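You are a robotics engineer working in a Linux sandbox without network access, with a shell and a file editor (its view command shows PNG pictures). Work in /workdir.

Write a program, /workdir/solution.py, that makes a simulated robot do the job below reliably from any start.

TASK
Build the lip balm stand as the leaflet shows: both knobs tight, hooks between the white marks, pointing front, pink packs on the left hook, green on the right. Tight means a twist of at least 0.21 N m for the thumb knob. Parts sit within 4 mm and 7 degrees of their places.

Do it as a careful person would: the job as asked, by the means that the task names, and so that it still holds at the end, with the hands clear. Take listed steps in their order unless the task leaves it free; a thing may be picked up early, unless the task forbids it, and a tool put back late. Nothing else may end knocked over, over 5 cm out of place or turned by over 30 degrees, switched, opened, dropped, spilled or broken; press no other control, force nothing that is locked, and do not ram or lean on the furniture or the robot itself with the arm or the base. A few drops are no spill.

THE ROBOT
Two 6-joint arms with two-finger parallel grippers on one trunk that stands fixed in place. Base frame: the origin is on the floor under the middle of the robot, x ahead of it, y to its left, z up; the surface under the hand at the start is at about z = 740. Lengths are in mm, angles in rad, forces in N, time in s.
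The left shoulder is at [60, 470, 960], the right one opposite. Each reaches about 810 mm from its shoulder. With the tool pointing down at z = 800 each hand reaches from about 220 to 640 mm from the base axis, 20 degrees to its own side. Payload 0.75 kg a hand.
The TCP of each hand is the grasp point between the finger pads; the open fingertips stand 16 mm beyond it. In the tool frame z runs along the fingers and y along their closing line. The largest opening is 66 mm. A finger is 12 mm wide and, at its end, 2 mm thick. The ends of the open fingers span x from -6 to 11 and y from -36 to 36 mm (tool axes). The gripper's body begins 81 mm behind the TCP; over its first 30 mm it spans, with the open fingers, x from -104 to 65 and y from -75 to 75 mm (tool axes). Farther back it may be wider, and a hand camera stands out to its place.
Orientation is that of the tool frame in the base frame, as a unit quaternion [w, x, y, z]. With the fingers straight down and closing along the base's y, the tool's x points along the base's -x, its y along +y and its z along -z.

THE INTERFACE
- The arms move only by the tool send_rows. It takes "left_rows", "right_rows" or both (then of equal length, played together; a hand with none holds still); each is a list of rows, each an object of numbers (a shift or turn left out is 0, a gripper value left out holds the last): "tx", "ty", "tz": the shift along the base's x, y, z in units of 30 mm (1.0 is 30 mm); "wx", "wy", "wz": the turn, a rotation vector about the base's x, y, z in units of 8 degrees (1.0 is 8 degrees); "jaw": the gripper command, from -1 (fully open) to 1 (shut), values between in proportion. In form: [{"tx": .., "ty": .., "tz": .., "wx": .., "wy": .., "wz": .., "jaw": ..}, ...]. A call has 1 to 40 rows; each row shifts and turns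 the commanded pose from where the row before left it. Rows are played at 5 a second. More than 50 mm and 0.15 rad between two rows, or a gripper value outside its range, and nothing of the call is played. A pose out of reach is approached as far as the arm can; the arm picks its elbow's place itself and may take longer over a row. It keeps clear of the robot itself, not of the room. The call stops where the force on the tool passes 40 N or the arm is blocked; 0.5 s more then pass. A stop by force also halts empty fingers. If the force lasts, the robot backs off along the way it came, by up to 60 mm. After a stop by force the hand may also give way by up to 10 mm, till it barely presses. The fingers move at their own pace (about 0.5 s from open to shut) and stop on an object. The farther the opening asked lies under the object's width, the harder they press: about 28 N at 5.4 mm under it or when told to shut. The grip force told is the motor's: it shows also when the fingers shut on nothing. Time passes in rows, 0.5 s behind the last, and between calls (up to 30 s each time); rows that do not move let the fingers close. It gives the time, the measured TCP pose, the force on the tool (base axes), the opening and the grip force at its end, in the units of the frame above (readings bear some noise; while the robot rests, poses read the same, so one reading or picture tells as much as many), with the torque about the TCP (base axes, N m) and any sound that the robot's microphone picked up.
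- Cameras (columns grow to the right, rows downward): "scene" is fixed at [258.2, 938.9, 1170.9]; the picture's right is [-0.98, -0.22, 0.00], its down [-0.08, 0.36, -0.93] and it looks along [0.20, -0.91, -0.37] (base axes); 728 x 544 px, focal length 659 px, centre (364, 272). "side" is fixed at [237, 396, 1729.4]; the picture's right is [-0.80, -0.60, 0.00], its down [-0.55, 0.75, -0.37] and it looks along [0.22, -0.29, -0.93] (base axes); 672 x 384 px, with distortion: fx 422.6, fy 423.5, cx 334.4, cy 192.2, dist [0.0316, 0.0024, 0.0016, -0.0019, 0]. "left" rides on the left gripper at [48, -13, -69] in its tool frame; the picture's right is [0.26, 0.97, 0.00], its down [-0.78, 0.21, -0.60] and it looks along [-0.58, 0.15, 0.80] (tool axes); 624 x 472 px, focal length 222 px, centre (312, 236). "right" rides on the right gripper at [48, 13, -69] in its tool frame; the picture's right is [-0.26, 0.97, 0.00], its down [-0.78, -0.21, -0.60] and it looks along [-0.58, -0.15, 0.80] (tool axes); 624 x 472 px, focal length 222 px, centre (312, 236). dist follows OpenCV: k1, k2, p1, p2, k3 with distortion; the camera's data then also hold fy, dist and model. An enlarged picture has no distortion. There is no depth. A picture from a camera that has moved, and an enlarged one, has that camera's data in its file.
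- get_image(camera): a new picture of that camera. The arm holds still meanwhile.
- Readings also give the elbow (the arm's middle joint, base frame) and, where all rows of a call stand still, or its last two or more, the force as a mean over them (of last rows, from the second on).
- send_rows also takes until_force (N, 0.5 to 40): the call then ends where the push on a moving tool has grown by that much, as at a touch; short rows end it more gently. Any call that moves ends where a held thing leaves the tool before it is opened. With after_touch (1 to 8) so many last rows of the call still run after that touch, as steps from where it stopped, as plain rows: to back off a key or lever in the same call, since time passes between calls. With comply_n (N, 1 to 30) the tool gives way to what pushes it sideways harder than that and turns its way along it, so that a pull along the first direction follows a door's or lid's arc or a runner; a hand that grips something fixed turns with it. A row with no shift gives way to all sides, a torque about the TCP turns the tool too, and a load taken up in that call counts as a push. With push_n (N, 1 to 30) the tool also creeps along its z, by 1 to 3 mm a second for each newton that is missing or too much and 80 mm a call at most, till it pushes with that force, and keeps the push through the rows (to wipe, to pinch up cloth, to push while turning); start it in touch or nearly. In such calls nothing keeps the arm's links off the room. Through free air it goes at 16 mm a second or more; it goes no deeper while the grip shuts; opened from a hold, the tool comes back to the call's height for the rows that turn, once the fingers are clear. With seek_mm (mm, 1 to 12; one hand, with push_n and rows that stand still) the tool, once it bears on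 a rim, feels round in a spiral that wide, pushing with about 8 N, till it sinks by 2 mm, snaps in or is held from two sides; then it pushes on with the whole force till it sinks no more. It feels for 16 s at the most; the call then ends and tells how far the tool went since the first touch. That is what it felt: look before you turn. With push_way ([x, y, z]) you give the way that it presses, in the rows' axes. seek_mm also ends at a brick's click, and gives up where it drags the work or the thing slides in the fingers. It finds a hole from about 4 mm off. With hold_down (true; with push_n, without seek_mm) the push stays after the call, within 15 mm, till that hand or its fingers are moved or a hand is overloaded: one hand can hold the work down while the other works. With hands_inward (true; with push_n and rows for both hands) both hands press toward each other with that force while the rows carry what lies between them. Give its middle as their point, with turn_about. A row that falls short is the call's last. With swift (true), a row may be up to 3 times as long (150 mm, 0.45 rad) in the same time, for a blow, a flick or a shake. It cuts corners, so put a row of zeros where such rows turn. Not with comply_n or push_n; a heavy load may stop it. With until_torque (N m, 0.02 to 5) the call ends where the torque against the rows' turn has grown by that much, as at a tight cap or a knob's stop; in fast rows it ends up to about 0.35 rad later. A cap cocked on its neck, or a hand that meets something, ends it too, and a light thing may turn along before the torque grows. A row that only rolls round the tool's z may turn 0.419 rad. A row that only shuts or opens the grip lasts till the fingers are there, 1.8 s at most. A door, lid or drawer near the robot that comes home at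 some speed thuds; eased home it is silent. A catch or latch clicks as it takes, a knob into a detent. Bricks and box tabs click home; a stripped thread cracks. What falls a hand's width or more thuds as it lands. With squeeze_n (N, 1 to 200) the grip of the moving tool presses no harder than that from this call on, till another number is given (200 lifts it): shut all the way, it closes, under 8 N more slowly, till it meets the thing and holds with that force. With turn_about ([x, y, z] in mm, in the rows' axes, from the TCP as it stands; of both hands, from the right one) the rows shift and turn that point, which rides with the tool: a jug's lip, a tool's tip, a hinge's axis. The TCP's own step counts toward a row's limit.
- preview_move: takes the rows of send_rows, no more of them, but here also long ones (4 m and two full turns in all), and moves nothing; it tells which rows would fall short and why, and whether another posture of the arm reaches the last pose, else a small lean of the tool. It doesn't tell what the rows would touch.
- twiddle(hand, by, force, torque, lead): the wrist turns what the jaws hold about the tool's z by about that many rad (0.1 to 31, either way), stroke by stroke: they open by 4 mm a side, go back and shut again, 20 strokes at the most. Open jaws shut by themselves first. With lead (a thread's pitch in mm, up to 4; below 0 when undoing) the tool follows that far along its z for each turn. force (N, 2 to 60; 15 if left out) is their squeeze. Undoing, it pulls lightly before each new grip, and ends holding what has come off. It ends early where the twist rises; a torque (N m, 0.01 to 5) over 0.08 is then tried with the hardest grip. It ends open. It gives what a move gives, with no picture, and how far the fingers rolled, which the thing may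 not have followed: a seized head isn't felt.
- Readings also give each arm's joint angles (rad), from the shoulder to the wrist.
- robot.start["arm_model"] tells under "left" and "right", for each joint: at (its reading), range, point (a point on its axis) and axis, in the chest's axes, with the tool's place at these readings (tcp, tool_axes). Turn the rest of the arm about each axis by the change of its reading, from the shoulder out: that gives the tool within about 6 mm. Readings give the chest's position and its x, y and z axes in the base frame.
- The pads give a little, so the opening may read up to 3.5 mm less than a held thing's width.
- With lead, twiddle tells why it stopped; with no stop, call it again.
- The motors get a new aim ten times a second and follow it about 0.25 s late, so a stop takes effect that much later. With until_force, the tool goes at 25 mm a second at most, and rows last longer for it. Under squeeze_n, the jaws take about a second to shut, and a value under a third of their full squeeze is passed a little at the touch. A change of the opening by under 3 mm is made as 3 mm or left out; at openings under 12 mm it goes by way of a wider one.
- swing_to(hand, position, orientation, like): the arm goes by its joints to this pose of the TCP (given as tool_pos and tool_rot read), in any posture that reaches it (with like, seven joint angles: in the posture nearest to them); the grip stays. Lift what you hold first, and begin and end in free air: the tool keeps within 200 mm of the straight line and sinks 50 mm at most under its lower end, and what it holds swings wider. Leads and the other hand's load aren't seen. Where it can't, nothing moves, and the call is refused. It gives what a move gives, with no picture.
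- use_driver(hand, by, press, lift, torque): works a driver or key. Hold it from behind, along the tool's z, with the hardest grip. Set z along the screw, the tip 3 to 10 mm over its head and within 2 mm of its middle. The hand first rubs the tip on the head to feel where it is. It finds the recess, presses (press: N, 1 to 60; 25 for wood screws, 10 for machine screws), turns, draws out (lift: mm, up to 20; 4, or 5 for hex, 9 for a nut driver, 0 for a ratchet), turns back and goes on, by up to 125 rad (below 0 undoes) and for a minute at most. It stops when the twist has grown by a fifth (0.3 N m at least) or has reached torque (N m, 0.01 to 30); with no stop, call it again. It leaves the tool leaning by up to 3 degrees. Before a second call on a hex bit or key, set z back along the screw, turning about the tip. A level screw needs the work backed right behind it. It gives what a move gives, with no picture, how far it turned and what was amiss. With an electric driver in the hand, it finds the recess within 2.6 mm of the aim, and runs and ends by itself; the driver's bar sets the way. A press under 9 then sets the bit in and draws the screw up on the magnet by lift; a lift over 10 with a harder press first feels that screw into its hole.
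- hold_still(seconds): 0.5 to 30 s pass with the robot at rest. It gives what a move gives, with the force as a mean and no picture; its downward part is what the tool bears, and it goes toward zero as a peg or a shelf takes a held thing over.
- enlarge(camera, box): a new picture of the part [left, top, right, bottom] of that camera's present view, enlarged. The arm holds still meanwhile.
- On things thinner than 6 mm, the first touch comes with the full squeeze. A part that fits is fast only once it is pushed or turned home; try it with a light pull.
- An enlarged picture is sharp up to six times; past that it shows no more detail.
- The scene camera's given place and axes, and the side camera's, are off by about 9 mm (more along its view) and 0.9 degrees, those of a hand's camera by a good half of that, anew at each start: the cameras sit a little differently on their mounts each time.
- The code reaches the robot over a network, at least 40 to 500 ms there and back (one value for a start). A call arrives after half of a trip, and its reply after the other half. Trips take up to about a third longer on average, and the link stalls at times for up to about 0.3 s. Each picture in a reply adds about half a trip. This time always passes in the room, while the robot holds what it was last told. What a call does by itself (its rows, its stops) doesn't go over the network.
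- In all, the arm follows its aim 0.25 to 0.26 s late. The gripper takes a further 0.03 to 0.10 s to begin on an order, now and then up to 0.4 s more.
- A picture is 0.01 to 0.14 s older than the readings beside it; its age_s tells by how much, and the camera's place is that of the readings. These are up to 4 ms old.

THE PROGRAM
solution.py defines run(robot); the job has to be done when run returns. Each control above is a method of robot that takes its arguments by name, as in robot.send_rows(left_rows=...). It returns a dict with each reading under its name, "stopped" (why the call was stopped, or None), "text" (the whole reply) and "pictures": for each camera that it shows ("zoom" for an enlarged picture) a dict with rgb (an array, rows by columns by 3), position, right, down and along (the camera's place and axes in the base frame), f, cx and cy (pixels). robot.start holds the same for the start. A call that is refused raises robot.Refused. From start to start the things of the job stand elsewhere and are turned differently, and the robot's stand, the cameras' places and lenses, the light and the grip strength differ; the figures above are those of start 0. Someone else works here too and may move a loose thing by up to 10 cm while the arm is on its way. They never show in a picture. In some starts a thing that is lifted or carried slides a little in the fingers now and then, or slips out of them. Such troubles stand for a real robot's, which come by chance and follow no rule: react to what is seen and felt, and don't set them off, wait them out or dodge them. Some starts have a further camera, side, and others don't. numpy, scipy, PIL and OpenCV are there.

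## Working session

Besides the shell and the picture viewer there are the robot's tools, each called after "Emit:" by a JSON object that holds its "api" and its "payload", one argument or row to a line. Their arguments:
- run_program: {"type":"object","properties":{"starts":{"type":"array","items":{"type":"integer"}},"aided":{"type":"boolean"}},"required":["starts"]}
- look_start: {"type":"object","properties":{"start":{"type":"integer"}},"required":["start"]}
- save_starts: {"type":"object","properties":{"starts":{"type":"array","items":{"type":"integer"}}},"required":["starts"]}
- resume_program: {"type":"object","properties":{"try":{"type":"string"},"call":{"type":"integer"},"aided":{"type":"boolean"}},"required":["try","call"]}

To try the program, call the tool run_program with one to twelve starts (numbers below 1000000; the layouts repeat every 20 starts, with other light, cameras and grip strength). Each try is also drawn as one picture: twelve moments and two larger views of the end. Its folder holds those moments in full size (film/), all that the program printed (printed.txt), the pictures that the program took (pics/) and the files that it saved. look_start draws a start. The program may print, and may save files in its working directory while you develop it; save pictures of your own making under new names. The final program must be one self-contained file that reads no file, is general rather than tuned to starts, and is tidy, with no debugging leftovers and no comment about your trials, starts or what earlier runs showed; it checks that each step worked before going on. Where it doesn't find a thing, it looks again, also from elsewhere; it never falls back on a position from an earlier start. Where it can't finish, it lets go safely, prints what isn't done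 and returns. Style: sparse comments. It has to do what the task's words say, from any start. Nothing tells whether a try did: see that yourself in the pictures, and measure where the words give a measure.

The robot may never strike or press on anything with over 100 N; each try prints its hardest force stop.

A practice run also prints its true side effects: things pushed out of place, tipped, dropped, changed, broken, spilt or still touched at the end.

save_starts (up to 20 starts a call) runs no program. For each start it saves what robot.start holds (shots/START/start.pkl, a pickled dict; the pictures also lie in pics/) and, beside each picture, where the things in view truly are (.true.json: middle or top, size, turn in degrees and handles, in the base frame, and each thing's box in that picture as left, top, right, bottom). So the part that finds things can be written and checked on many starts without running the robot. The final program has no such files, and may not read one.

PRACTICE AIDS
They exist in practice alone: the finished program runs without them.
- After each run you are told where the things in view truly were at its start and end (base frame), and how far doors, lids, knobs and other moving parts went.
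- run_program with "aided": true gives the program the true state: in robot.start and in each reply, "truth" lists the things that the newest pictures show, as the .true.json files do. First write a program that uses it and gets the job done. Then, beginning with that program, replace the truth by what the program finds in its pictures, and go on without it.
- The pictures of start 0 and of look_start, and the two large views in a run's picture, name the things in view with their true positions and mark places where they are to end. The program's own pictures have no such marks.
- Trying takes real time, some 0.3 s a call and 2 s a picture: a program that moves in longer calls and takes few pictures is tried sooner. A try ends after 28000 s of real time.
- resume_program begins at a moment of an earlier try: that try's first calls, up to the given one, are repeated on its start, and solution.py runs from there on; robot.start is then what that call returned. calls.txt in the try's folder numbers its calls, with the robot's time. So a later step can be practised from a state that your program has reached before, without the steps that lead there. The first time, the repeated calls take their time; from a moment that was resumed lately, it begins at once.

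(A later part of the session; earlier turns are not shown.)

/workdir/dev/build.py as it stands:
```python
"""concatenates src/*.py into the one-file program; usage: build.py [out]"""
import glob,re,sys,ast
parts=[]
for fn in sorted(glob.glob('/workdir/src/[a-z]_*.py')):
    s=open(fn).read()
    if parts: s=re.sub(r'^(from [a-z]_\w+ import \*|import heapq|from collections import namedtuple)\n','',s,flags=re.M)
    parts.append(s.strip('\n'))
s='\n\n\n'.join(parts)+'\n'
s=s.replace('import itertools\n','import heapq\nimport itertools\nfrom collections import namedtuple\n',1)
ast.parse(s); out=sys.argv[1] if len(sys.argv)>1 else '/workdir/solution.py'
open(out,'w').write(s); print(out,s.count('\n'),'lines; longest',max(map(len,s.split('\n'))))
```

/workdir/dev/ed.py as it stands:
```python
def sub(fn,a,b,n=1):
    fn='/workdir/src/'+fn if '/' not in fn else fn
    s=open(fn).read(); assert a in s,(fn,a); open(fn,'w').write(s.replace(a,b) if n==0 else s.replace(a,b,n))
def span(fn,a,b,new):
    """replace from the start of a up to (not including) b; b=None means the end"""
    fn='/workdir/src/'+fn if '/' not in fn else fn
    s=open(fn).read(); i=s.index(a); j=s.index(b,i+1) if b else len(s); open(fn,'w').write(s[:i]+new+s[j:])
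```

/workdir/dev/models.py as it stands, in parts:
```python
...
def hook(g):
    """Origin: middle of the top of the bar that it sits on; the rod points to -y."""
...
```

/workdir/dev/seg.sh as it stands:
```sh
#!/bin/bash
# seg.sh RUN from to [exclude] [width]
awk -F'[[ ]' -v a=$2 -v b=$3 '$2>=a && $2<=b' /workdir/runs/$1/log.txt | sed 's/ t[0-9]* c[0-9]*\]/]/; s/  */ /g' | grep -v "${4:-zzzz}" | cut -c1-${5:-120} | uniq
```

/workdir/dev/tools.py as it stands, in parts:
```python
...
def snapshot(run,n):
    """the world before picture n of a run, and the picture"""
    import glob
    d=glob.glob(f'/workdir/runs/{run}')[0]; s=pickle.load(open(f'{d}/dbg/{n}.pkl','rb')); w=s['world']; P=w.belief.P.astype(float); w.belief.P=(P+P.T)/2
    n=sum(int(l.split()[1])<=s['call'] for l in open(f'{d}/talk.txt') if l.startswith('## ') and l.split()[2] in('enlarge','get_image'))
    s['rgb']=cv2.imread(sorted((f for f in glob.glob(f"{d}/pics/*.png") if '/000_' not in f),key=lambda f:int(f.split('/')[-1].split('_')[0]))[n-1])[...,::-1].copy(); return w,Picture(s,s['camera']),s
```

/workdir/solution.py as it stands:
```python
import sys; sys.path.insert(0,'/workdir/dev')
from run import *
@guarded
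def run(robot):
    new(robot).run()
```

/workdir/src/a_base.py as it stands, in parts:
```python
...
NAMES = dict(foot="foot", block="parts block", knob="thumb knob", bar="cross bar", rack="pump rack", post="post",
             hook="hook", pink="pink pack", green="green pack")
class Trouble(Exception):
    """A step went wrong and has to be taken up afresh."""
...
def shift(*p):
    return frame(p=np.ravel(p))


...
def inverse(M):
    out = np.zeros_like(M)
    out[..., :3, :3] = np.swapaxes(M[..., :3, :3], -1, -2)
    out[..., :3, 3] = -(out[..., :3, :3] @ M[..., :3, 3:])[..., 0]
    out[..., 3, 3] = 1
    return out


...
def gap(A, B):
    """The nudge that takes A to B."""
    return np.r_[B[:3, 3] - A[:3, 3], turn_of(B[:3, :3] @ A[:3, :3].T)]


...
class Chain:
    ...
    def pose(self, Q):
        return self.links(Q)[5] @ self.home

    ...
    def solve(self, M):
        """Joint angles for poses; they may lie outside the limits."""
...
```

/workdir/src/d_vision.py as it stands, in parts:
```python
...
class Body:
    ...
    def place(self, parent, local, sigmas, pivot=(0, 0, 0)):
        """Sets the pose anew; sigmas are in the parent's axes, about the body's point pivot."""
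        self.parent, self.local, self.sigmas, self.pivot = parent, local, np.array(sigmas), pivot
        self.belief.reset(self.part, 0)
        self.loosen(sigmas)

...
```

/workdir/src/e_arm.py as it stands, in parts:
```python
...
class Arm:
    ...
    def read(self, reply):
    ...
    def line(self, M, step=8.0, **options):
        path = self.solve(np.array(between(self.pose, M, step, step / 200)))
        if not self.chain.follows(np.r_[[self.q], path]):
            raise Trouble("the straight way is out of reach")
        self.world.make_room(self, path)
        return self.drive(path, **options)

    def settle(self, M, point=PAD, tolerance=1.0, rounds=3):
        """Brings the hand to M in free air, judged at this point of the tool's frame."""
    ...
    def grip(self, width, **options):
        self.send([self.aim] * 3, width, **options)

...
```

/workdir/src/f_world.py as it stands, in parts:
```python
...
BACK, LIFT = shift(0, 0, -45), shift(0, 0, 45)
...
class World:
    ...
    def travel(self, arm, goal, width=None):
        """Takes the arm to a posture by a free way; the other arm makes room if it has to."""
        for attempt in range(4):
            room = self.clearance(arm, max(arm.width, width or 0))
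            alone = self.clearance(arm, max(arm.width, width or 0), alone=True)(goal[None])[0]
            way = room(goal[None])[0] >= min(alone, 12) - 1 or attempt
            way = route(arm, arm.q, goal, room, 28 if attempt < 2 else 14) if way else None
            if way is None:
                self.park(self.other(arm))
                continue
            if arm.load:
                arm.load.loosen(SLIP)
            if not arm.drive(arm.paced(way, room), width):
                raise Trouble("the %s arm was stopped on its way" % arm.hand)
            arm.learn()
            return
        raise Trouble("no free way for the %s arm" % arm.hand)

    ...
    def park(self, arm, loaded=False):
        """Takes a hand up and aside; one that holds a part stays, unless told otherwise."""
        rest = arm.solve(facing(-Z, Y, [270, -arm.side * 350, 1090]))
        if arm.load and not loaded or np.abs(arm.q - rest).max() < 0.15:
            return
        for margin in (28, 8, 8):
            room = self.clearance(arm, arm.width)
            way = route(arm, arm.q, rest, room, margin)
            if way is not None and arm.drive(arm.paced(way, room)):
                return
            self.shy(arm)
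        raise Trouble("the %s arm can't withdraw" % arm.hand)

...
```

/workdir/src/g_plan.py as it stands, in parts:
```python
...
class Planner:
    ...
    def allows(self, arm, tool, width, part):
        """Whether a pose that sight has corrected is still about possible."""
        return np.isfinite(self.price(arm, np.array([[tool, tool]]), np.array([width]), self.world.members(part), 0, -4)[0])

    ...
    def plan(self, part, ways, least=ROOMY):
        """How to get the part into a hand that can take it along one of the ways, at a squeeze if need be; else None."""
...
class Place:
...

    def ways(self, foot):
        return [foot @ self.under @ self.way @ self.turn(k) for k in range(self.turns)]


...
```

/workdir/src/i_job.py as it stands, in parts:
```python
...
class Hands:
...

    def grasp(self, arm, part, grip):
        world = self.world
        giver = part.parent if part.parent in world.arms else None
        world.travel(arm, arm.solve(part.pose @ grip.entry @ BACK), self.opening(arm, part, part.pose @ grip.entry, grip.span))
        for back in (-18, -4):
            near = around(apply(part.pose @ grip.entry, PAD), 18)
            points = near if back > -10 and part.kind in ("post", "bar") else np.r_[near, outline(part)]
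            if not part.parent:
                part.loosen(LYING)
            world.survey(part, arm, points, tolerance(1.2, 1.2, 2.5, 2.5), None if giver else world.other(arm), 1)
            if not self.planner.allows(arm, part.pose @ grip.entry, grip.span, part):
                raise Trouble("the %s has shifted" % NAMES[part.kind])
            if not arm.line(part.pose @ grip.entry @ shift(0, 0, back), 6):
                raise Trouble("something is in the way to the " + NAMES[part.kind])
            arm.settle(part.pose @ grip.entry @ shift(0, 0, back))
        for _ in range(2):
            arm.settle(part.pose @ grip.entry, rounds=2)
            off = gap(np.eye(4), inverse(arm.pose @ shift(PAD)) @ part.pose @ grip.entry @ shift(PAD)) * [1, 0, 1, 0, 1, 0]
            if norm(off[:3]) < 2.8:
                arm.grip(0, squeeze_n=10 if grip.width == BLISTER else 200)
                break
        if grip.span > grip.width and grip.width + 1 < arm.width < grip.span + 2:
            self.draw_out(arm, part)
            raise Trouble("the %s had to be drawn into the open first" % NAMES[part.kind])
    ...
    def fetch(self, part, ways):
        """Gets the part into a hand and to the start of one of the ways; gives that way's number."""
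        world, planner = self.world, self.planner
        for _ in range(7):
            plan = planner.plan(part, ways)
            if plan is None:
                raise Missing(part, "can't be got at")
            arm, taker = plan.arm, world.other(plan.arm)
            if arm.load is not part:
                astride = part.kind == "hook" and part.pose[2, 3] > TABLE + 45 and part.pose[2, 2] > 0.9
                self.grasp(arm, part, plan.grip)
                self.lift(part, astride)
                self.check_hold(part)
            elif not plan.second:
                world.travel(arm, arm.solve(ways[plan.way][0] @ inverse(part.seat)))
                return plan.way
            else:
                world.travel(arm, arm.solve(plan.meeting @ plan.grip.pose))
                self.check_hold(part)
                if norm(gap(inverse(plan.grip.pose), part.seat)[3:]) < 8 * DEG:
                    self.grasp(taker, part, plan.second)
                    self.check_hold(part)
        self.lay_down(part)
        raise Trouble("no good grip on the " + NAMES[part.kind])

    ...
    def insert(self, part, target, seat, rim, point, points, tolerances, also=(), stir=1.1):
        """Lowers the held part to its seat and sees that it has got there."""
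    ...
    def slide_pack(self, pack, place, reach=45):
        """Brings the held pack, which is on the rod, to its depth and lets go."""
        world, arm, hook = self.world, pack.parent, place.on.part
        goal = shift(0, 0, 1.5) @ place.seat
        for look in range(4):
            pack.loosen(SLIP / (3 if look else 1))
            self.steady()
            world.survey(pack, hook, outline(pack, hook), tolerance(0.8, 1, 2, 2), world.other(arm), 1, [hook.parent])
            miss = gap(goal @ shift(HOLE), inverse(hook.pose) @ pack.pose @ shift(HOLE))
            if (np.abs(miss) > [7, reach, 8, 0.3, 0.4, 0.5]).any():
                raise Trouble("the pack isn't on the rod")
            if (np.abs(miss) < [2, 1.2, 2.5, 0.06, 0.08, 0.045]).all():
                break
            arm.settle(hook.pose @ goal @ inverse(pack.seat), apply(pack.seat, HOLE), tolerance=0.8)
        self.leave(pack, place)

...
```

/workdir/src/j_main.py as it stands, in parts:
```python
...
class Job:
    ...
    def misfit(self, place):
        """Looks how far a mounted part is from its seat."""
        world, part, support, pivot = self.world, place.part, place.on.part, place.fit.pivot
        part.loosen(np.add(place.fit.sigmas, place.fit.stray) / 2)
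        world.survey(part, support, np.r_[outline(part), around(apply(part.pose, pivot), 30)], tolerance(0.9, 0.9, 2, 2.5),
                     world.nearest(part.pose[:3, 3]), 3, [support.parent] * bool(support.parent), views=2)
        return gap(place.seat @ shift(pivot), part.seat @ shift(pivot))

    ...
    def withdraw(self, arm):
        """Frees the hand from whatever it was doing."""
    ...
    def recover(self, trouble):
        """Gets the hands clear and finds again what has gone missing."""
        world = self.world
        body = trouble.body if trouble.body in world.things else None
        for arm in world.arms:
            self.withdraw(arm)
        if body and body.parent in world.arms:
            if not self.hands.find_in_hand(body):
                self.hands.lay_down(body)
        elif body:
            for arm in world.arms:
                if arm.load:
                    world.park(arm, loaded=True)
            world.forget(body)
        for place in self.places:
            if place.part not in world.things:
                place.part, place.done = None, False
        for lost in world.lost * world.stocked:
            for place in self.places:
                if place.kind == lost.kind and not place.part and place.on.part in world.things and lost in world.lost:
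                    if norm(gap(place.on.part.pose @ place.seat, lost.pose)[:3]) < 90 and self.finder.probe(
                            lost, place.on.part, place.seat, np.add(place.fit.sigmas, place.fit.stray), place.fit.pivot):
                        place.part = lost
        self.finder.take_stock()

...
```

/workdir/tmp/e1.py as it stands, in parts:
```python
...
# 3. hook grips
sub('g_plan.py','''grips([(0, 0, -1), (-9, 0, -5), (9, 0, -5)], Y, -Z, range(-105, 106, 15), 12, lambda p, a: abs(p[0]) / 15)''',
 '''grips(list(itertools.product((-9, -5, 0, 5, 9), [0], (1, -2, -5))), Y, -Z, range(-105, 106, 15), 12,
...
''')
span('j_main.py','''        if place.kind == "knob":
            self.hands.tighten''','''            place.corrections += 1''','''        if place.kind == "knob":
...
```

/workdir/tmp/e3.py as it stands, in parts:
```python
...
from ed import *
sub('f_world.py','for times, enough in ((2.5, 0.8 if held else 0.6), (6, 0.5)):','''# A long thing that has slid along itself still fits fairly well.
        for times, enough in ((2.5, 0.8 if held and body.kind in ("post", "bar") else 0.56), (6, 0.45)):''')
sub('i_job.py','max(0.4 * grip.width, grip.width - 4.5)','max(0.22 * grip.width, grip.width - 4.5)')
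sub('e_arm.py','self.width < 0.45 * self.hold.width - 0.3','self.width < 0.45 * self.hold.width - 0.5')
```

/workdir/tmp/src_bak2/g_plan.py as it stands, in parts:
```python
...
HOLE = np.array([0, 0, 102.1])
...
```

```bash
cd /workdir; cat src/e_arm.py
```

```text
import heapq
from d_vision import *

# ---------------------------------------------------------------- the arms

# Balls (x, y, z, radius) that fill a finger, with y from its tip's inner edge, and the rest of the hand.
FINGER_BALLS = np.array([[x, (16 - z) * 0.094 + r, z, r] for z, r, xs in [
    (15, 1.1, (-0.5, 3.6, 7.8)), (11, 1.8, (-1.3, 3.3, 7.9)), (5.5, 2.8, (-2.2, 3, 8)), (-2, 4.1, (-3.5, 2.3, 8.2)),
    (-12, 5.9, (-5, 1.6, 8.4)), (-24, 8, (-7, 8.6)), (-38, 11, (-9, 14)), (-52, 12.5, (-13, 2, 17)), (-68, 13, (-9, 10))]
    for x in xs])
HAND_BALLS = np.array(
    [[x, y, -90, 14] for x in (-10, 10) for y in np.linspace(-63, 63, 7)]
    + [[x, y, z, 6] for x in (-17, 17) for y in (-71, 71) for z in (-83, -97)]
    + [[x, y, -97, 12] for x in (-22, 23) for y in (-30, 0, 30)]
    + [[57, 0, -83, 16], [36, 0, -88, 9], [-6, 0, -120, 30], [-48, 0, -125, 16]]
    + [[x, y, z, 23] for x, z in ((-94, -115), (-74, -124)) for y in (-6, 6)]
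    + [[0, 0, -160, 36], [0, 0, -200, 38]], float) + [0, 0, 0, 4]
LIMB_RADIUS = 42.0
PAD = np.array([3.4, 0, 11])
# For each joint: the lead that overcomes its friction, its give per N m, its sag per N m of weight and its play.
BAND = np.array([1.5, 20, 7.5, 2, 3, 2.5]) / 1000
GIVE = np.array([23, 3.8, 4.4, 12.8, 27, 96]) / 1000
SAG = np.array([0, -2.7, -1.9, -8, -6.5, 0]) / 1000
PLAY = np.array([0.8, 0.8, 1.2, 2, 2, 2]) / 1000
DRIFT, WANDER = np.array([1.5, 4, 3.5, 2.5, 3, 3.5]) / 1000, np.array([1, 2.3, 2.4, 2, 3, 2]) / 1000


def hand_shape(side):
    s = Shape()
    s.box([-34, -77, -103], [36, 77, -77], weight=0)
    s.box([52, side * 14 - 14, -98], [73, side * 14 + 14, -76], weight=0)
    s.box([-115, -24, -142], [-30, 24, -95], weight=0)
    s.box([-35, -28, -230], [28, 28, -100], weight=0)
    return s.finish()


class Arm:
    """One arm. Postures are joint readings; the belief holds how its base and joints truly differ from them."""

    def __init__(self, world, hand):
        self.world, self.belief, self.hand = world, world.belief, hand
        start = world.robot.start
        self.chain, self.side = Chain(start, hand), -1 if hand == "left" else 1
        self.shape = hand_shape(self.side)
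        self.base = Body(self.belief)
        self.base.place(None, shift(self.chain.shoulder), [7, 5, 1.5, 0.003, 0.003, 0.005])
        self.offsets, self.play = self.belief.grow(6), self.belief.grow(6)
        self.belief.reset(self.offsets, np.diag(OFFSETS ** 2))
        self.q = np.full(6, 99.0)
        self.read(start)
        self.camera = Camera(self.belief, start, hand, self)
        self.load, self.hold, self.ahead, self.servo = None, None, [], Belief()
        self.slip, self.bias, self.band = (self.servo.grow(6) for _ in range(3))
        self.servo.reset(self.band, np.diag((0.2 * BAND) ** 2))
        self.resume(0.003)

    def read(self, reply):
        # The joints are told more coarsely than the tool's place.
        q = np.array(reply[self.hand + "_joint angles"])[Chain.JOINTS]
        M, J = self.chain.jacobian(q)
        fine = J[:3].T @ np.linalg.solve(J[:3] @ J[:3].T + 4e4 * np.eye(3), reply[self.hand + "_tool_pos"] - M[:3, 3])
        last, self.q, self.width = self.q, q + fine, reply[self.hand + "_width"]
        self.twist = -np.array(reply[self.hand + "_torque"]) @ M[:3, 2]
        self.belief.fade(self.play, np.exp(-np.abs(self.q - last).max() / 0.6), PLAY)

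    def errors(self, x=None):
        x = self.belief.x if x is None else x
        return nudge(self.base.local, x[self.base.part]) @ inverse(self.base.local), x[self.offsets] + x[self.play]

    def state(self, x):
        base, offsets = self.errors(x)
        M, by_joint = self.chain.jacobian(self.q + offsets)
        J = np.zeros((6, len(x)))
        J[:, self.base.part] = lever(M[:3, 3] - self.chain.shoulder)
        J[:, self.offsets] = J[:, self.play] = by_joint
        return base @ M, J

    def pose_at(self, Q, x=None):
        base, offsets = self.errors(x)
        return base @ self.chain.pose(Q + offsets)

    @property
    def pose(self):
        return self.pose_at(self.q)

    def solve(self, M):
        base, offsets = self.errors()
        return self.chain.solve(inverse(base) @ M) - offsets

    def finger_balls(self, width):
        return np.concatenate([FINGER_BALLS * [1, s, 1, 1] + [0, s * width / 2, 0, 0] for s in (-1, 1)])

    def hand_balls(self, width):
        body = HAND_BALLS.copy()
        body[body[:, 0] > 30, 1] = 14 * self.side
        return body if width is None else np.r_[self.finger_balls(width), body]

    def limbs(self, Q):
        """Shoulder, elbow and wrist."""
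        base, offsets = self.errors()
        links = self.chain.links(Q + offsets, 3)
        elbow, wrist = apply(base @ links[1], self.chain.elbow), apply(base @ links[2], self.chain.wrist)
        return self.chain.shoulder + 0 * elbow, elbow, wrist

    def limb_balls(self, Q):
        shoulder, elbow, wrist = (p[..., None, :] for p in self.limbs(Q))
        t = np.linspace(0.16, 1, 7)[:, None]
        limb = np.concatenate([wrist + t * (elbow - wrist), elbow + t * (shoulder - elbow)], -2)
        return np.concatenate([limb, np.full(limb.shape[:-1] + (1,), LIMB_RADIUS)], -1)

    def balls(self, Q, width):
        """Balls that fill the arm, the hand and its load."""
        hand = np.r_[self.hand_balls(width), self.world.load_balls(self)]
        return np.concatenate([moved_balls(self.pose_at(Q), hand), self.limb_balls(Q)], -2)

    def finger_solids(self):
        return [solid for s, name in ((-1, "fingera"), (1, "fingerb"))
                for solid in carried(SHAPES[name].solids, shift(0, s * self.width / 2, 0))]

    def solids(self, x):
        """What of this arm may hide things from a camera."""
        out, joints = carried(self.shape.solids + self.finger_solids(), self.pose_at(self.q, x)), self.limbs(self.q)
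        for a, b in zip(joints, joints[1:]):
            planes = np.c_[np.r_[np.eye(3), -np.eye(3)], [-32, -32, -norm(b - a) - 25, -32, -32, -25]]
            out += carried([planes], facing(b - a, np.cross(Z, b - a), a))
        return out

    def sag(self, q):
        """How far the command has to lie beyond the joints for them to bear the arm's weight."""
        links = np.array(self.chain.links(q))
        axes = (links[:, :3, :3] @ self.chain.axes[:, :, None])[..., 0]
        points = (links[:, :3, :3] @ self.chain.points[:, :, None])[..., 0] + links[:, :3, 3]
        masses = [(5.4, points[2], 2), (5.4, points[4], 3), (9.1, apply(links[5] @ self.chain.home, [-9, 0, -110]), 6)]
        return SAG * sum(weight * (np.cross(p - points, -Z) * axes).sum(1) * (np.arange(6) < joints) / 1000
                         for weight, p, joints in masses)

    def send(self, aims, width=None, **options):
        rows = []
        for aim in aims:
            for step in between(self.aim, aim, 49, 0.44 if options.get("swift") else 0.148):
                d = gap(self.aim, step) / np.repeat([30, 8 * DEG], 3)
                rows.append(dict(zip(("tx", "ty", "tz", "wx", "wy", "wz"), map(float, d))))
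                self.aim = step
        if width is not None:
            rows = [dict(row, jaw=float(1 - np.clip(width, 0, 66) / 33)) for row in rows]
        for k in range(0, len(rows), 40):
            reply = self.world.call("send_rows", **{self.hand + "_rows": rows[k:k + 40]}, **options)
            stopped = reply["stopped"] or "out of reach" in reply["text"]
            if stopped:
                self.resume()
            if self.load and ("left the tool" in (reply["stopped"] or "") or self.width < 0.45 * self.hold.width - 0.5):
                part, self.load = self.load, None
                part.place(None, part.pose, np.zeros(6))
                raise Missing(part, "has slipped out")
            if stopped:
                return False
        return True

    def by_slip(self):
        """How the joints' targets change with a shift of the commanded pose and a turn in its own axes."""
        M, J = self.chain.jacobian(self.q)
        return np.linalg.solve(J, block_diag(np.eye(3), M[:3, :3]))

    def resume(self, doubt=0.012):
        """The robot doesn't tell its commanded pose; at the start and after a stop it is reckoned from the joints."""
        self.aim, self.sense, self.learnt = self.chain.pose(self.q + self.sag(self.q)), np.zeros(6), self.q
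        A = np.linalg.inv(self.by_slip())
        self.servo.reset(self.slip, A @ np.diag((0.6 * BAND + doubt) ** 2) @ A.T)
        self.servo.reset(self.bias, np.diag(DRIFT ** 2))

    def learn(self):
        """Corrects that reckoning, and the leads, from where the joints have come to rest in free air."""
        servo, moved = self.servo, self.q - self.learnt
        servo.fade(self.bias, np.exp(-np.abs(moved).max() / 0.3), DRIFT)
        servo.P[self.bias, self.bias] += np.diag((0.4 * DRIFT) ** 2)
        A = np.c_[-self.by_slip(), np.eye(6), np.diag(self.sense)]
        noise = np.diag(WANDER ** 2 + (0.5 * BAND) ** 2 * (self.sense == 0))
        miss, spread = self.chain.solve(self.aim) - self.lead(self.q), A @ servo.P @ A.T + noise
        gain = servo.P @ A.T @ np.linalg.inv(spread + noise * max(0, miss @ np.linalg.solve(spread, miss) / 8 - 1))
        servo.x, servo.P = servo.x + gain @ miss, servo.P - gain @ A @ servo.P
        slip, self.learnt = servo.x[self.slip].copy(), self.q
        self.aim, servo.x[self.slip] = nudge(self.aim, np.r_[slip[:3], self.aim[:3, :3] @ slip[3:]]), 0

    def lead(self, q):
        return q + self.sag(q) + self.servo.x[self.bias] + (BAND + self.servo.x[self.band]) * self.sense

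    def drive(self, path, width=None, force=0 * Z, point=PAD, **options):
        """Goes through these postures, leading each joint by its friction and by its share of a force at point."""
        aims, last = [], self.q
        for q, F in zip(path, np.broadcast_to(force, (len(path), 3))):
            moving = np.abs(q - last) > 0.001
            self.sense, last = np.where(moving, np.sign(q - last), self.sense), np.where(moving, q, last)
            M, J = self.chain.jacobian(q)
            wrench = np.r_[F, np.cross(M[:3, :3] @ point, F)]
            aims.append(self.chain.pose(self.lead(q) + GIVE * (J.T @ wrench) / 1000))
        return self.send(aims, width, **options)

    def line(self, M, step=8.0, **options):
        path = self.solve(np.array(between(self.pose, M, step, step / 200)))
        if not self.chain.follows(np.r_[[self.q], path]):
            raise Trouble("the straight way is out of reach")
        self.world.make_room(self, path)
        return self.drive(path, **options)

    def settle(self, M, point=PAD, tolerance=1.0, rounds=3):
        """Brings the hand to M in free air, judged at this point of the tool's frame."""
        if norm(gap(self.pose, M) * np.repeat([1, 100], 3)) > 7:
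            self.line(M, 6)
        for _ in range(rounds):
            miss, q = gap(self.pose @ shift(point), M @ shift(point)), self.solve(M)
            if norm(miss[:3]) < tolerance and norm(miss[3:]) < tolerance / 70:
                break
            self.learnt = self.q
            self.drive([q, q])
            self.learn()

    def grip(self, width, **options):
        self.send([self.aim] * 3, width, **options)

    def spaced(self, corners, step):
        """Postures along straight joint moves through corners, at most step mm of the hand's way apart."""
        out = [corners[0]]
        for a, b in zip(corners, corners[1:]):
            M = self.chain.pose(np.linspace(a, b, 9))
            way = max(max(norm(d[:3]), 300 * norm(d[3:])) for d in map(gap, M, M[1:]))
            out += list(np.linspace(a, b, int(8 * way / step) + 2)[1:])
        return np.array(out)

    def paced(self, corners, clearance):
        """One posture for each row: slow at the corners and near things, fast in the open."""
        path = []
        for ends in zip(corners, corners[1:]):
            Q = self.spaced(ends, 5)
            k, last = 0, len(Q) - 1
            speed = np.clip(0.15 * clearance(Q) + 1, 1.5, 6 if self.load else 8.5)
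            speed[[0, -1]] = 1.5
            away = np.abs(np.arange(len(Q)) - np.arange(len(Q))[:, None])
            speed = np.sqrt(speed ** 2 + 4 * away).min(1)
            while k < last:
                k = min(last, k + speed[int(k)])
                path.append(Q[0] + (Q[-1] - Q[0]) * k / last)
        return path


def moved_balls(M, balls):
    centres = apply(M, balls[:, :3])
    return np.concatenate([centres, np.broadcast_to(balls[:, 3:], centres.shape[:-1] + (1,))], -1)


def ball_gap(a, b):
    """The least distance between two sets of balls, for each set in a."""
    pa, pb = a[..., :3].astype(np.float32), np.swapaxes(b[..., :3], -1, -2).astype(np.float32)
    square = (pa * pa).sum(-1)[..., None] + (pb * pb).sum(-2)[..., None, :] - 2 * pa @ pb
    return ((np.sqrt(np.maximum(square, 0)) - b[..., None, :, 3].astype(np.float32)).min(-1) - a[..., 3]).min(-1)


def block_gap(balls, blocks):
    """The least distance from the table and the blocks, for each set of balls; 60 stands for more."""
    flat = balls.reshape(-1, 4).astype(np.float32)
    least = np.minimum(flat[:, 2] - TABLE, 60 + flat[:, 3])
    points, low, high = np.ascontiguousarray(flat[:, :3].T), flat[:, :3].min(0) - 100, flat[:, :3].max(0) + 100
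    for pose, half in blocks:
        extent = np.abs(pose[:3, :3]) @ half
        if (pose[:3, 3] + extent > low).all() and (pose[:3, 3] - extent < high).all():
            back = inverse(pose)[:3].astype(np.float32)
            d = np.abs(back[:, :3] @ points + back[:, 3:]) - half[:, None].astype(np.float32)
            inside = np.minimum(d.max(0), 0)
            np.maximum(d, 0, out=d)
            least = np.minimum(least, np.sqrt((d * d).sum(0)) + inside)
    return (least - flat[:, 3]).reshape(balls.shape[:-1]).min(-1)


def route(arm, start, goal, clearance, margin=22.0):
    """A way in joint space that keeps the margin, or as much of it as its ends have; None if there is none."""
    ends, rng = np.array([start, goal]), np.random.default_rng(0)
    have, poses = clearance(ends) - 1.5, arm.pose_at(ends)
    probes = np.array([[0, 0, 0], [0, 120, -90], [-120, 0, -90.0]])

    def free(Q):
        away = norm(apply(arm.pose_at(Q), probes)[:, None] - apply(poses, probes)).max(-1)
        return clearance(Q) >= np.minimum(margin, (have + 0.15 * np.maximum(away - 10, 0)).min(1))

    if free(arm.spaced(ends, 14)).all():
        return ends
    near = [shift(0, 0, up) @ M @ shift(0, 0, -back) for M in poses for up in (0, 40, 100, 180) for back in (0, 40, 100)]
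    mixed = start + rng.uniform(-0.1, 1.1, (260, 6)) * (goal - start) + rng.normal(0, 0.25, (260, 6)) - [0, 0.15, 0, 0, 0, 0]
    nodes = np.r_[arm.solve(np.array(near)), mixed[mixed[:, 2] > 0.6]]
    nodes = nodes[arm.chain.slack(nodes) > 0]
    nodes = np.r_[ends, nodes[free(nodes)]] if len(nodes) else ends
    cost = norm((nodes[:, None] - nodes) * [500, 500, 350, 170, 200, 150])
    queue, before, checks = [(0.0, 0.0, 0, 0)], {}, 0
    while queue and 1 not in before and checks < 900:
        _, spent, node, parent = heapq.heappop(queue)
        if node in before:
            continue
        checks += 1
        if node == parent or free(arm.spaced(nodes[[parent, node]], 14)).all():
            before[node] = parent
            for other in set(range(len(nodes))) - set(before):
                total = spent + cost[node, other] + 30
                heapq.heappush(queue, (total + 1.5 * cost[other, 1] - 1e4 * (other == 1), total, other, node))
    if 1 not in before:
        return None
    chain = [1]
    while chain[-1]:
        chain.append(before[chain[-1]])
    return nodes[chain[::-1]]
```

```bash
cd /workdir; grep -n "TROUBLE\|SHY\|STOP" runs/047_start70/log.txt runs/047_start65/log.txt | cut -c1-200; sed -n '/^class Chain/,$p' src/a_base.py
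```

```text
runs/047_start70/log.txt:888:[736 t1159 c78] TROUBLE the straight way is out of reach | line < settle < tighten < finish < advance
runs/047_start70/log.txt:890:[739 t1165 c78] SHY right
runs/047_start70/log.txt:1293:[1118 t1806 c162] TROUBLE no free way for the left arm | travel < grasp < fetch < mount < advance
runs/047_start70/log.txt:1296:[1119 t1826 c166] SHY left
runs/047_start70/log.txt:1297:[1120 t1834 c171] SHY left
runs/047_start70/log.txt:1298:[1121 t1843 c178] SHY left
runs/047_start70/log.txt:1299:[1121 t1843 c178] TROUBLE the left arm can't withdraw | park < travel < fetch < mount < advance
runs/047_start65/log.txt:978:[776 t1332 c99] TROUBLE the hook has shifted in the fingers | align < insert < set_hook < mount < advance
runs/047_start65/log.txt:1217:[973 t1679 c122] TROUBLE the hook doesn't go into its place | insert < set_hook < mount < advance
runs/047_start65/log.txt:1304:[1036 t1796 c131] TROUBLE the straight way is out of reach | line < lift < fetch < mount < advance
class Chain:
    """Kinematics of one arm. The wrist is always kept bent to the same side."""
    JOINTS = [0, 1, 3, 4, 5, 6]

    def __init__(self, start, hand):
        model = start["arm_model"][hand]
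        chest = frame(np.array(start["chest axes"]).T, start["chest position"])
        self.at = np.array(model["at"])[self.JOINTS]
        self.points = apply(chest, np.array(model["point"])[self.JOINTS])
        self.axes = unit(np.array(model["axis"])[self.JOINTS] @ chest[:3, :3].T)
        self.home = chest @ frame(rotation(turn_of(np.array(model["tool_axes"]).T)), model["tcp"])
        self.least, self.most = (np.array(model["range"])[self.JOINTS] + [0.01, -0.01]).T
        self.least[[2, 4]] = 0.22, 0.1
        self.low, self.high = self.least + [0.05, 0.05, 0.2, 0.05, 0.15, 0.05], self.most - 0.05
        self.high[2] = 2.55
        self.shoulder, self.elbow, self.wrist = self.points[[1, 2, 4]]
        self.offset = apply(inverse(self.home), self.wrist)
        self.upper, self.fore = norm(self.elbow - self.shoulder), norm(self.wrist - self.elbow)
        self.skews = [skew(a) for a in self.axes]

    def links(self, Q, count=6):
        """How each link has moved from the model's own posture."""
        Q = np.asarray(Q, float)
        out = []
        for i, K in enumerate(self.skews[:count]):
            a = (Q[..., i] - self.at[i])[..., None, None]
            M = np.zeros(Q.shape[:-1] + (4, 4))
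            M[..., :3, :3] = np.eye(3) + np.sin(a) * K + (1 - np.cos(a)) * (K @ K)
            M[..., :3, 3] = self.points[i] - M[..., :3, :3] @ self.points[i]
            M[..., 3, 3] = 1
            out.append(out[-1] @ M if out else M)
        return out

    def pose(self, Q):
        return self.links(Q)[5] @ self.home

    def jacobian(self, q):
        L = np.array(self.links(q))
        M = L[5] @ self.home
        axes = (L[:, :3, :3] @ self.axes[:, :, None])[..., 0]
        points = (L[:, :3, :3] @ self.points[:, :, None])[..., 0] + L[:, :3, 3]
        return M, np.vstack([np.cross(axes, M[:3, 3] - points).T, axes.T])

    def _planar(self, wrist):
        d = wrist - self.shoulder
        r, a, b = norm(d), self.upper, self.fore
        lift = np.arcsin(d[..., 2] / r) + np.arccos(np.clip((a * a + r * r - b * b) / (2 * a * r), -1, 1))
        bend = np.arccos(np.clip((r * r - a * a - b * b) / (2 * a * b), -1, 1))
        return np.stack([np.arctan2(d[..., 1], d[..., 0]), -lift, bend], -1)

    def solve(self, M):
        """Joint angles for poses; they may lie outside the limits."""
        M = np.asarray(M)
        side = unit(np.cross(Z, self.wrist - self.shoulder))
        signs = np.sign([self.axes[0] @ Z, self.axes[1] @ side, self.axes[2] @ side])
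        Q = np.zeros(M.shape[:-2] + (6,))
        Q[..., :3] = self.at[:3] + signs * (self._planar(apply(M, self.offset)) - self._planar(self.wrist))
        roll, pitch = self.axes[3], self.axes[4]
        basis, bent = np.c_[roll, pitch, np.cross(roll, pitch)], rotation(pitch * self.at[4])
        R = inverse(self.links(Q, 3)[2])[..., :3, :3] @ M[..., :3, :3] @ self.home[:3, :3].T @ bent
        R = basis.T @ R @ basis
        sense = np.sign(self.axes[5] @ bent @ roll)
        Q[..., 3] = wrap(self.at[3] + np.arctan2(R[..., 1, 0], -R[..., 2, 0]))
        Q[..., 4] = np.arccos(np.clip(R[..., 0, 0], -1, 1))
        Q[..., 5] = wrap(self.at[5] + sense * np.arctan2(R[..., 0, 1], R[..., 0, 2]))
        return Q

    def slack(self, Q):
        """The least distance of any joint from the limits that plans keep to."""
        return np.minimum(Q - self.low, self.high - Q).min(-1)

    def follows(self, Q):
        return ((Q[1:] > self.least) & (Q[1:] < self.most)).all() and np.abs(np.diff(Q, axis=0)).max() < 0.5
```

```bash
cd /workdir; dev/seg.sh 047_start70 715 745 pic 150; echo; dev/seg.sh 047_start70 1096 1140 pic 170; echo; dev/seg.sh 047_start65 1021 1048 pic 170
```

```text
[715] grip right 0 -> 30.8
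[728] grip right 43 -> 42.9
[733] travel left [ 376. 3. 1063.] err [-0.7 -1.7 2.7 | -0.2 0.3 0.0]
[735] travel left [ 554. 103. 1033.] err [-0.2 0.7 -1.3 | 0.5 0.2 0.2]
[736] survey knob sigma [0.9 0.8 3.0 | 0.7 0.9 0.4] abs[-5.7 0.1 -0.4] rel[ 3.1 -1.2 -0. ]
[736] left -0.3 twist [np.float64(-0.02), np.float64(0.04)]
[736] TROUBLE the straight way is out of reach | line < settle < tighten < finish < advance
[737] grip right 51.3 -> 51.1
[739] SHY right
[739] stroke ('right', 16, array([ 0.64, -0.01, -0.77]))
[740] travel right [ 564. -119. 1015.] err [1.5 1.1 -2.7 | -0.0 -0.1 -0.1]
[741] survey knob sigma [0.3 0.6 0.4 | 0.6 0.6 1.1] abs[-11.1 2.5 -0.3]

[1096] survey pink sigma [0.2 0.2 0.1 | 0.2 0.2 0.4] abs[-1.8 -0.3 1. ] rel[-0.1 0.5 -0.2]
[1096] MISFIT rear pink pack [0.4 -1.0 0.7 | -3.0 0.5 0.1]
[1096] CHECKPOINT 9 call 1096
[1096] PLACE front green pack 6.2
[1096] plan green 6.2 right at[-16. 0. 104.] z[-0.3 0. -1. ] y[0. 1. 0.] -> at[20. 0. 55.] z[-1. 0. -0.] y[0. 1. 0.] H[ 410. 152. 1085.]
[1097] travel right [ 585. -220. 900.] err [1.8 1.5 -0.7 | 0.4 -0.3 0.5]
[1101] travel left [ 456. -131. 881.] err [0.7 -2.1 4.8 | -0.3 0.0 0.1]
[1102] survey green sigma [2.1 2.2 2.0 | 0.4 0.4 0.6] abs[-2.1 0.3 0.8]
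[1106] settle right [-0.9 -0.8 -1.0 | 0.1 0.2 -0.3]
[1107] survey green sigma [0.2 0.2 0.7 | 0.2 0.2 0.2] abs[-3.6 -0.5 -0.8]
[1111] settle right [0.5 0.7 0.3 | 0.1 -0.1 -0.2]
[1113] settle right [0.2 0.1 0.3 | -0.1 0.1 0.3]
[1114] grip right 0 -> 1.2
[1116] survey green sigma [0.5 0.6 0.8 | 0.3 0.3 0.3] abs[-3.5 -0.2 -2. ]
[1116] plan green 5.7 right at[-17. 0. 104.] z[-0.3 -0. -1. ] y[-0. 1. -0.] -> at[20. 0. 28.] z[-1. 0. -0.] y[0. 1. 0.] H[ 416. -63. 1096.]
[1117] travel right [ 307. -90. 1069.] err [-1.4 -0.7 -2.0 | -0.3 -0.1 -0.4]
[1118] survey green sigma [0.8 0.9 0.9 | 0.3 0.2 0.3] abs[-2.8 -1. 0.4]
[1118] TROUBLE no free way for the left arm | travel < grasp < fetch < mount < advance
[1118] PLACE front green pack 5.7
[1118] plan green 5.6 right at[-16. 0. 103.] z[-0.3 0. -1. ] y[-0. 1. 0.] -> at[20. 0. 55.] z[-1. 0. -0.] y[0. 1. 0.] H[ 342. 136. 1066.]
[1119] SHY left
[1120] SHY left
[1121] SHY left
[1121] TROUBLE the left arm can't withdraw | park < travel < fetch < mount < advance
[1121] PLACE front green pack 5.6
[1121] plan green 5.6 right at[-16. 0. 103.] z[-0.3 0. -1. ] y[-0. 1. 0.] -> at[20. 0. 55.] z[-1. 0. -0.] y[0. 1. 0.] H[375. -12. 999.]
[1122] travel right [ 337. -78. 1080.] err [2.2 1.6 -1.0 | -0.2 -0.2 0.0]
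[1124] survey green sigma [0.5 0.6 0.8 | 0.3 0.2 0.3] abs[-2.2 -1.1 1.8]
[1126] travel left [ 377. 20. 1083.] err [1.1 0.9 -2.1 | 0.6 0.1 0.4]
[1128] survey green sigma [0.4 0.7 0.9 | 0.3 0.2 0.1] abs[-2.1 -0.2 1. ]
[1132] settle left [0.2 -0.7 1.5 | -0.1 -0.0 0.0]
[1133] survey green sigma [0.3 0.5 0.4 | 0.3 0.2 0.1] abs[-2.2 -0.3 1. ]
[1134] settle left [0.3 0.9 -0.0 | 0.1 0.0 0.0]
[1136] settle left [-0.0 0.2 -0.6 | 0.2 0.1 0.2]
[1137] grip left 0 -> 0.8
[1138] grip right 12.2 -> 12.1

[1021] survey hook sigma [0.1 0.1 0.2 | 0.5 0.4 0.1] abs[-2.1 0.9 0.8] rel[-0. -0.3 0. ]
[1021] MISFIT left hook [0.3 -0.2 0.4 | 2.1 1.4 0.1]
[1021] CHECKPOINT 7 call 1021
[1021] PLACE rear pink pack 2.2
[1021] plan pink 2.2 left at[-16. 0. 104.] z[ 0.3 0. -1. ] y[0. 1. 0.]
[1022] travel left [420. -9. 904.] err [0.5 0.1 0.8 | -0.3 0.2 0.2]
[1024] survey pink sigma [0.2 0.6 0.6 | 0.2 0.2 0.2] abs[-1. 1.1 0.6]
[1028] settle left [-0.6 0.5 -3.6 | 0.1 0.2 -0.3]
[1029] survey pink sigma [0.1 0.5 0.5 | 0.2 0.1 0.2] abs[-1. 1.1 0.5]
[1033] settle left [0.4 0.5 -2.2 | 0.1 0.1 0.0]
[1035] settle left [0.6 -0.9 2.4 | -0.2 -0.4 -0.1]
[1036] grip left 0 -> 1.0
[1036] TROUBLE the straight way is out of reach | line < lift < fetch < mount < advance
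[1036] PLACE rear pink pack 0.8
[1036] plan pink 0.8 left at[-15. 0. 106.] z[ 0.3 0. -1. ] y[0. 1. 0.]
[1037] travel left [456. 210. 977.] err [-1.2 -0.6 -1.3 | -0.1 0.4 0.1]
[1038] survey pink sigma [0.6 0.8 0.5 | 0.4 0.2 0.2] abs[-2.6 1.2 0.4] rel[-0.5 0.4 -0.4]
[1039] survey pink sigma [0.2 0.3 0.2 | 0.3 0.2 0.2] abs[-2.4 1. 0.3] rel[-0.5 0.4 -0.4]
[1040] settle left [0.2 0.5 -0.4 | -0.2 0.2 0.0]
[1041] survey pink sigma [0.2 0.3 0.2 | 0.3 0.2 0.2] abs[-3.1 1.8 0.8] rel[-1.1 1.3 0. ]
[1044] survey pink sigma [0.1 0.1 0.1 | 0.2 0.1 0.2] abs[-2.4 0.3 0.8] rel[-0.9 -0.2 0.3]
[1045] grip left 12.0 -> 12.2
[1048] survey pink sigma [0.1 0.2 0.1 | 0.2 0.1 0.2] abs[-2.5 0.8 -0. ] rel[-0.8 0.1 -0.3]
[1048] MISFIT rear pink pack [-0.6 -0.1 0.5 | -2.4 -1.1 -0.3]
[1048] CHECKPOINT 8 call 1048
[1048] PLACE rear green pack 3.1
[1048] plan green 3.1 left at[-16. 0. 104.] z[ 0.7 0. -0.7] y[0. 1. 0.]
```

```bash
cd /workdir; export OMP_NUM_THREADS=1; awk -F'[[ ]' '$2>=1028 && $2<=1030' runs/047_start65/log.txt | cut -c1-100; cat > tmp/q1.py <<'EOF'
import sys,glob,pickle; sys.path[:0]=['/workdir/dev','/workdir/src']
from tools import *
w,p,s=snapshot('047_start65',int(sys.argv[1]))
a=w.arms[0]; np.set_printoptions(precision=3,suppress=True,linewidth=150)
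print(a.q,a.chain.least,a.chain.most,a.pose)
for dz in (-4,0,4,8):
  M=a.pose@shift(0,0,4+dz)
  print(a.solve(np.array([M@BACK,M,LIFT@M])))
EOF
n=$(awk -F'[[ ]' '$2==1029' runs/047_start65/log.txt | grep -o 'pic[0-9]*' | head -1 | tr -d pic); python3 tmp/q1.py $n
```

```text
[1028 t1787 c130]  settle left [-0.6 0.5 -3.6 | 0.1 0.2 -0.3]
[1029 t1787 c131]   pic265 left x2.1 pink q0.64 n201 z2.2 d[-0.2 0.6 -0.3 | -0.0 -0.1 -0.3]
[1029 t1787 c131]  survey pink sigma [0.1 0.5 0.5 | 0.2 0.1 0.2] abs[-1.   1.1  0.5]
[ 0.832  1.08   0.44   0.332  1.527 -0.873] [-3.044 -1.805  0.22  -3.044  0.1   -3.044] [3.044 1.212 3.097 3.044 2.189 3.044] [[  0.164   0.979  -0.125 418.809]
 [  0.952  -0.19   -0.238 -26.593]
 [ -0.257  -0.08   -0.963 873.157]
 [  0.      0.      0.      1.   ]]
[[ 0.813  1.122  0.21   0.336  1.713 -0.844]
 [ 0.832  1.08   0.44   0.332  1.526 -0.873]
 [ 0.832  1.121  0.21   0.334  1.709 -0.826]]
[[ 0.815  1.128  0.21   0.336  1.706 -0.844]
 [ 0.834  1.082  0.448  0.332  1.516 -0.874]
 [ 0.834  1.127  0.21   0.334  1.703 -0.826]]
[[ 0.817  1.109  0.261  0.335  1.675 -0.851]
 [ 0.836  1.085  0.454  0.332  1.506 -0.875]
 [ 0.836  1.134  0.21   0.333  1.696 -0.826]]
[[ 0.818  1.093  0.307  0.334  1.646 -0.857]
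 [ 0.837  1.089  0.46   0.332  1.496 -0.876]
 [ 0.837  1.14   0.21   0.333  1.69  -0.826]]
```

```bash
cd /workdir; grep -n -A12 "^class Trouble" src/a_base.py; python3 - <<'EOF'
import sys; sys.path.insert(0,'/workdir/dev')
from ed import *
sub('g_plan.py','''    def ways(self, foot):
''','''    def aim(self):
        """The seat; a pack makes up for half of what the stand's top leans to the front or the rear."""
        if self.kind not in PACKS:
            return self.seat
        bar = self.on.on
        return shift(np.clip((bar.seat - bar.part.seat)[:3, 3] * Y, -2.5, 2.5) / 2) @ self.seat

    def ways(self, foot):
''')
sub('i_job.py','''        goal = shift(0, 0, 1.5) @ place.seat
        for look in range(4):
''','''        for look in range(4):
''')
sub('i_job.py','''            miss = gap(goal @ shift(HOLE), inverse(hook.pose)''','''            goal = shift(0, 0, 1.5) @ place.aim()
            miss = gap(goal @ shift(HOLE), inverse(hook.pose)''')
sub('j_main.py','return gap(place.seat @ shift(pivot), part.seat @ shift(pivot))','return gap(place.aim() @ shift(pivot), part.seat @ shift(pivot))')
sub('i_job.py','def grasp(self, arm, part, grip):','def grasp(self, arm, part, grip, onward=np.eye(4)):')
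sub('i_job.py','''            if not self.planner.allows(arm, part.pose @ grip.entry, grip.span, part):
                raise Trouble("the %s has shifted" % NAMES[part.kind])
            if not arm.line(part.pose @ grip.entry @ shift(0, 0, back), 6):
                raise Trouble("something is in the way to the " + NAMES[part.kind])
            arm.settle(part.pose @ grip.entry @ shift(0, 0, back))
''','''            tool = part.pose @ grip.entry
            if not self.planner.allows(arm, tool, grip.span, part) or arm.solve(onward @ tool)[2] < 0.3:
                raise Trouble("the %s has shifted" % NAMES[part.kind])
            if not arm.line(tool @ shift(0, 0, back), 6):
                raise Trouble("something is in the way to the " + NAMES[part.kind])
            arm.settle(tool @ shift(0, 0, back))
''')
sub('i_job.py','self.grasp(arm, part, plan.grip)\n                self.lift','self.grasp(arm, part, plan.grip, LIFT)\n                self.lift')
sub('f_world.py','raise Trouble("no free way for the %s arm" % arm.hand)','raise Hemmed("no free way for the %s arm" % arm.hand)')
sub('f_world.py','''raise Trouble("the %s arm can't withdraw" % arm.hand)''','''raise Hemmed("the %s arm can't withdraw" % arm.hand)''')
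sub('j_main.py','''            self.withdraw(arm)
        if body and body.parent in world.arms:''','''            self.withdraw(arm)
        if isinstance(trouble, Hemmed):
            for arm in sorted(world.arms, key=lambda arm: -arm.pose[2, 3]):
                world.park(arm, loaded=True)
        if body and body.parent in world.arms:''')
EOF
```

```text
23:class Trouble(Exception):
24-    """A step went wrong and has to be taken up afresh."""
25-    body = None
26-
27-
28-class Missing(Trouble):
29-    def __init__(self, body, how="isn't where it should be"):
30-        super().__init__("the %s %s" % (NAMES[body.kind], how))
31-        self.body = body
32-
33-
34-# ---------------------------------------------------------------- geometry
35-
```

```bash
cd /workdir; export OMP_NUM_THREADS=1; python3 - <<'EOF'
import sys; sys.path.insert(0,'/workdir/dev')
from ed import *
sub('a_base.py','''class Missing(Trouble):''','''class Hemmed(Trouble):
    """An arm finds no free way."""


class Missing(Trouble):''')
EOF
python3 dev/build.py tmp/built_v2.py; wc tmp/built_v2.py; python3 -m pyflakes tmp/built_v2.py 2>&1 | head; grep -n "#" tmp/built_v2.py | cut -c1-170 | grep -v -- "-------"; sed -n 1,30p tmp/built_v2.py; grep -n "print(\|open(\|truth\|pickle" tmp/built_v2.py | cut -c1-140
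```

```text
tmp/built_v2.py 2686 lines; longest 141
  2686  17395 139788 tmp/built_v2.py
python3.13: No module named pyflakes
336:# In the foot's frame the front is -y and the left is -x.
614:        # The logarithm draws an edge toward its dark side.
677:        # The marks on one edge share its errors, so a long edge tells little more than a short one.
800:# Balls (x, y, z, radius) that fill a finger, with y from its tip's inner edge, and the rest of the hand.
814:# For each joint: the lead that overcomes its friction, its give per N m, its sag per N m of weight and its play.
852:        # The joints are told more coarsely than the tool's place.
1175:    # ---- keeping clear
1268:    # ---- looking
1290:        # A long thing that has slid along itself still fits fairly well.
1622:            # As a detour, the other hand can hold the part away from where it is to be gripped.
1909:    # Each pose begins with one of its marks on a piece of an edge in space.
2472:        # The joints are soft, so the command creeps ahead till the foot comes along.
2566:            # From now on its height is that of the stop that it rests on.
"""Builds the lip balm stand: posts, cross bar, knobs, hooks and packs, in the leaflet's order.

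One Kalman filter holds the arms' errors, the cameras' mounts and the parts' poses, and is fed by
matching the parts' edges in the pictures. One hand works while the other one watches.
Lengths are in mm and angles in rad; a pose is a 4 x 4 matrix in the base frame.
"""
import heapq
import itertools
from collections import namedtuple

import cv2
import numpy as np
from scipy.linalg import block_diag
from scipy.spatial import ConvexHull
from scipy.spatial.transform import Rotation

TABLE = 740.0
X, Y, Z = np.eye(3)
HANDS = ("left", "right")
DEG = np.pi / 180
NAMES = dict(foot="foot", block="parts block", knob="thumb knob", bar="cross bar", rack="pump rack", post="post",
             hook="hook", pink="pink pack", green="green pack")


class Trouble(Exception):
    """A step went wrong and has to be taken up afresh."""
    body = None


class Hemmed(Trouble):
2663:                print("While withdrawing:", trouble)
2676:                print("Trying again:", new)
2682:        print("Not done: " + ", ".join(undone) if undone else "The stand is built.")
```

```bash
cd /workdir; export OMP_NUM_THREADS=1; cat > tmp/lint.py <<'EOF'
import ast,sys,builtins,re,symtable
src=open(sys.argv[1]).read(); tree=ast.parse(src)
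top=symtable.symtable(src,'s','exec'); G={s.get_name() for s in top.get_symbols() if s.is_assigned() or s.is_imported() or s.is_namespace()}
def walk(t):
    for s in t.get_symbols():
        if s.is_global() and s.is_referenced() and s.get_name() not in G and not hasattr(builtins,s.get_name()): print('undefined',s.get_name(),t.get_name())
        if t.get_type()=='function' and s.is_local() and not s.is_referenced() and s.get_name() not in('_','self','.0') and not any(s.get_name() in [x.get_name() for x in c.get_symbols()] for c in t.get_children()): print('unused local',s.get_name(),t.get_name())
    for c in t.get_children(): walk(c)
walk(top)
names=G|{n.name for n in ast.walk(tree) if isinstance(n,ast.FunctionDef)}|{n.attr for n in ast.walk(tree) if isinstance(n,ast.Attribute) and isinstance(n.ctx,ast.Store)}
for n in names:
    if len(re.findall(r'\b'+n+r'\b',src))<2: print('once',n)
EOF
python3 tmp/lint.py tmp/built_v2.py; cp -r src tmp/src_bak8; cp tmp/built_v2.py solution.py
```

```text
unused local pose finish
unused local r finish
unused local back carried
unused local x sample
unused local name genexpr
unused local width finger_balls
unused local kinds all
unused local M blocks
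unused local hangs blocks
unused local bent retreat
unused local picture gauge_fingers
unused local body lambda
unused local x lambda
unused local lens promise
unused local a lambda
unused local p lambda
unused local a lambda
unused local p lambda
unused local a lambda
unused local a lambda
unused local p lambda
unused local along drag
unused local p lambda
unused local a lambda
unused local rests berth
unused local grip stroke
unused local foot ways
unused local hung leaflet_steps
unused local kind search_block
unused local vacant search_block
unused local arm opening
unused local tool opening
unused local blocks opening
unused local way draw_out
unused local seat set_pack
once trust
```

```bash
cd /workdir; grep -n "trust" solution.py; grep -n "def set_pack" -A3 solution.py | head -5; grep -n "\bhung\b" solution.py
```

```text
535:    def distrust(self, share):
755:            m.hits, m.miss, m.trust = found
1295:                picture.camera.distrust(0.4 * surprise)
2101:                camera.distrust(0.8)
2436:    def set_pack(self, pack, place, seat):
2437-        world, arm, hook = self.world, pack.parent, place.on.part
2438-        way = [shift(0, -7, 0) @ place.way[1], *place.way[1:]]
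2439-        world.survey(pack, hook, outline(pack, hook), tolerance(1.5, 1.5, 1.5, 2), world.other(arm), 3, [hook.parent])
1759:    def hung(row, colour, hook, depth):
1769:    rows = [[hung(row, colour, hook, depth) for colour, hook in zip(PACKS, hooks)] for row, depth in (("rear", 27.5), ("front", 57.5))]
```

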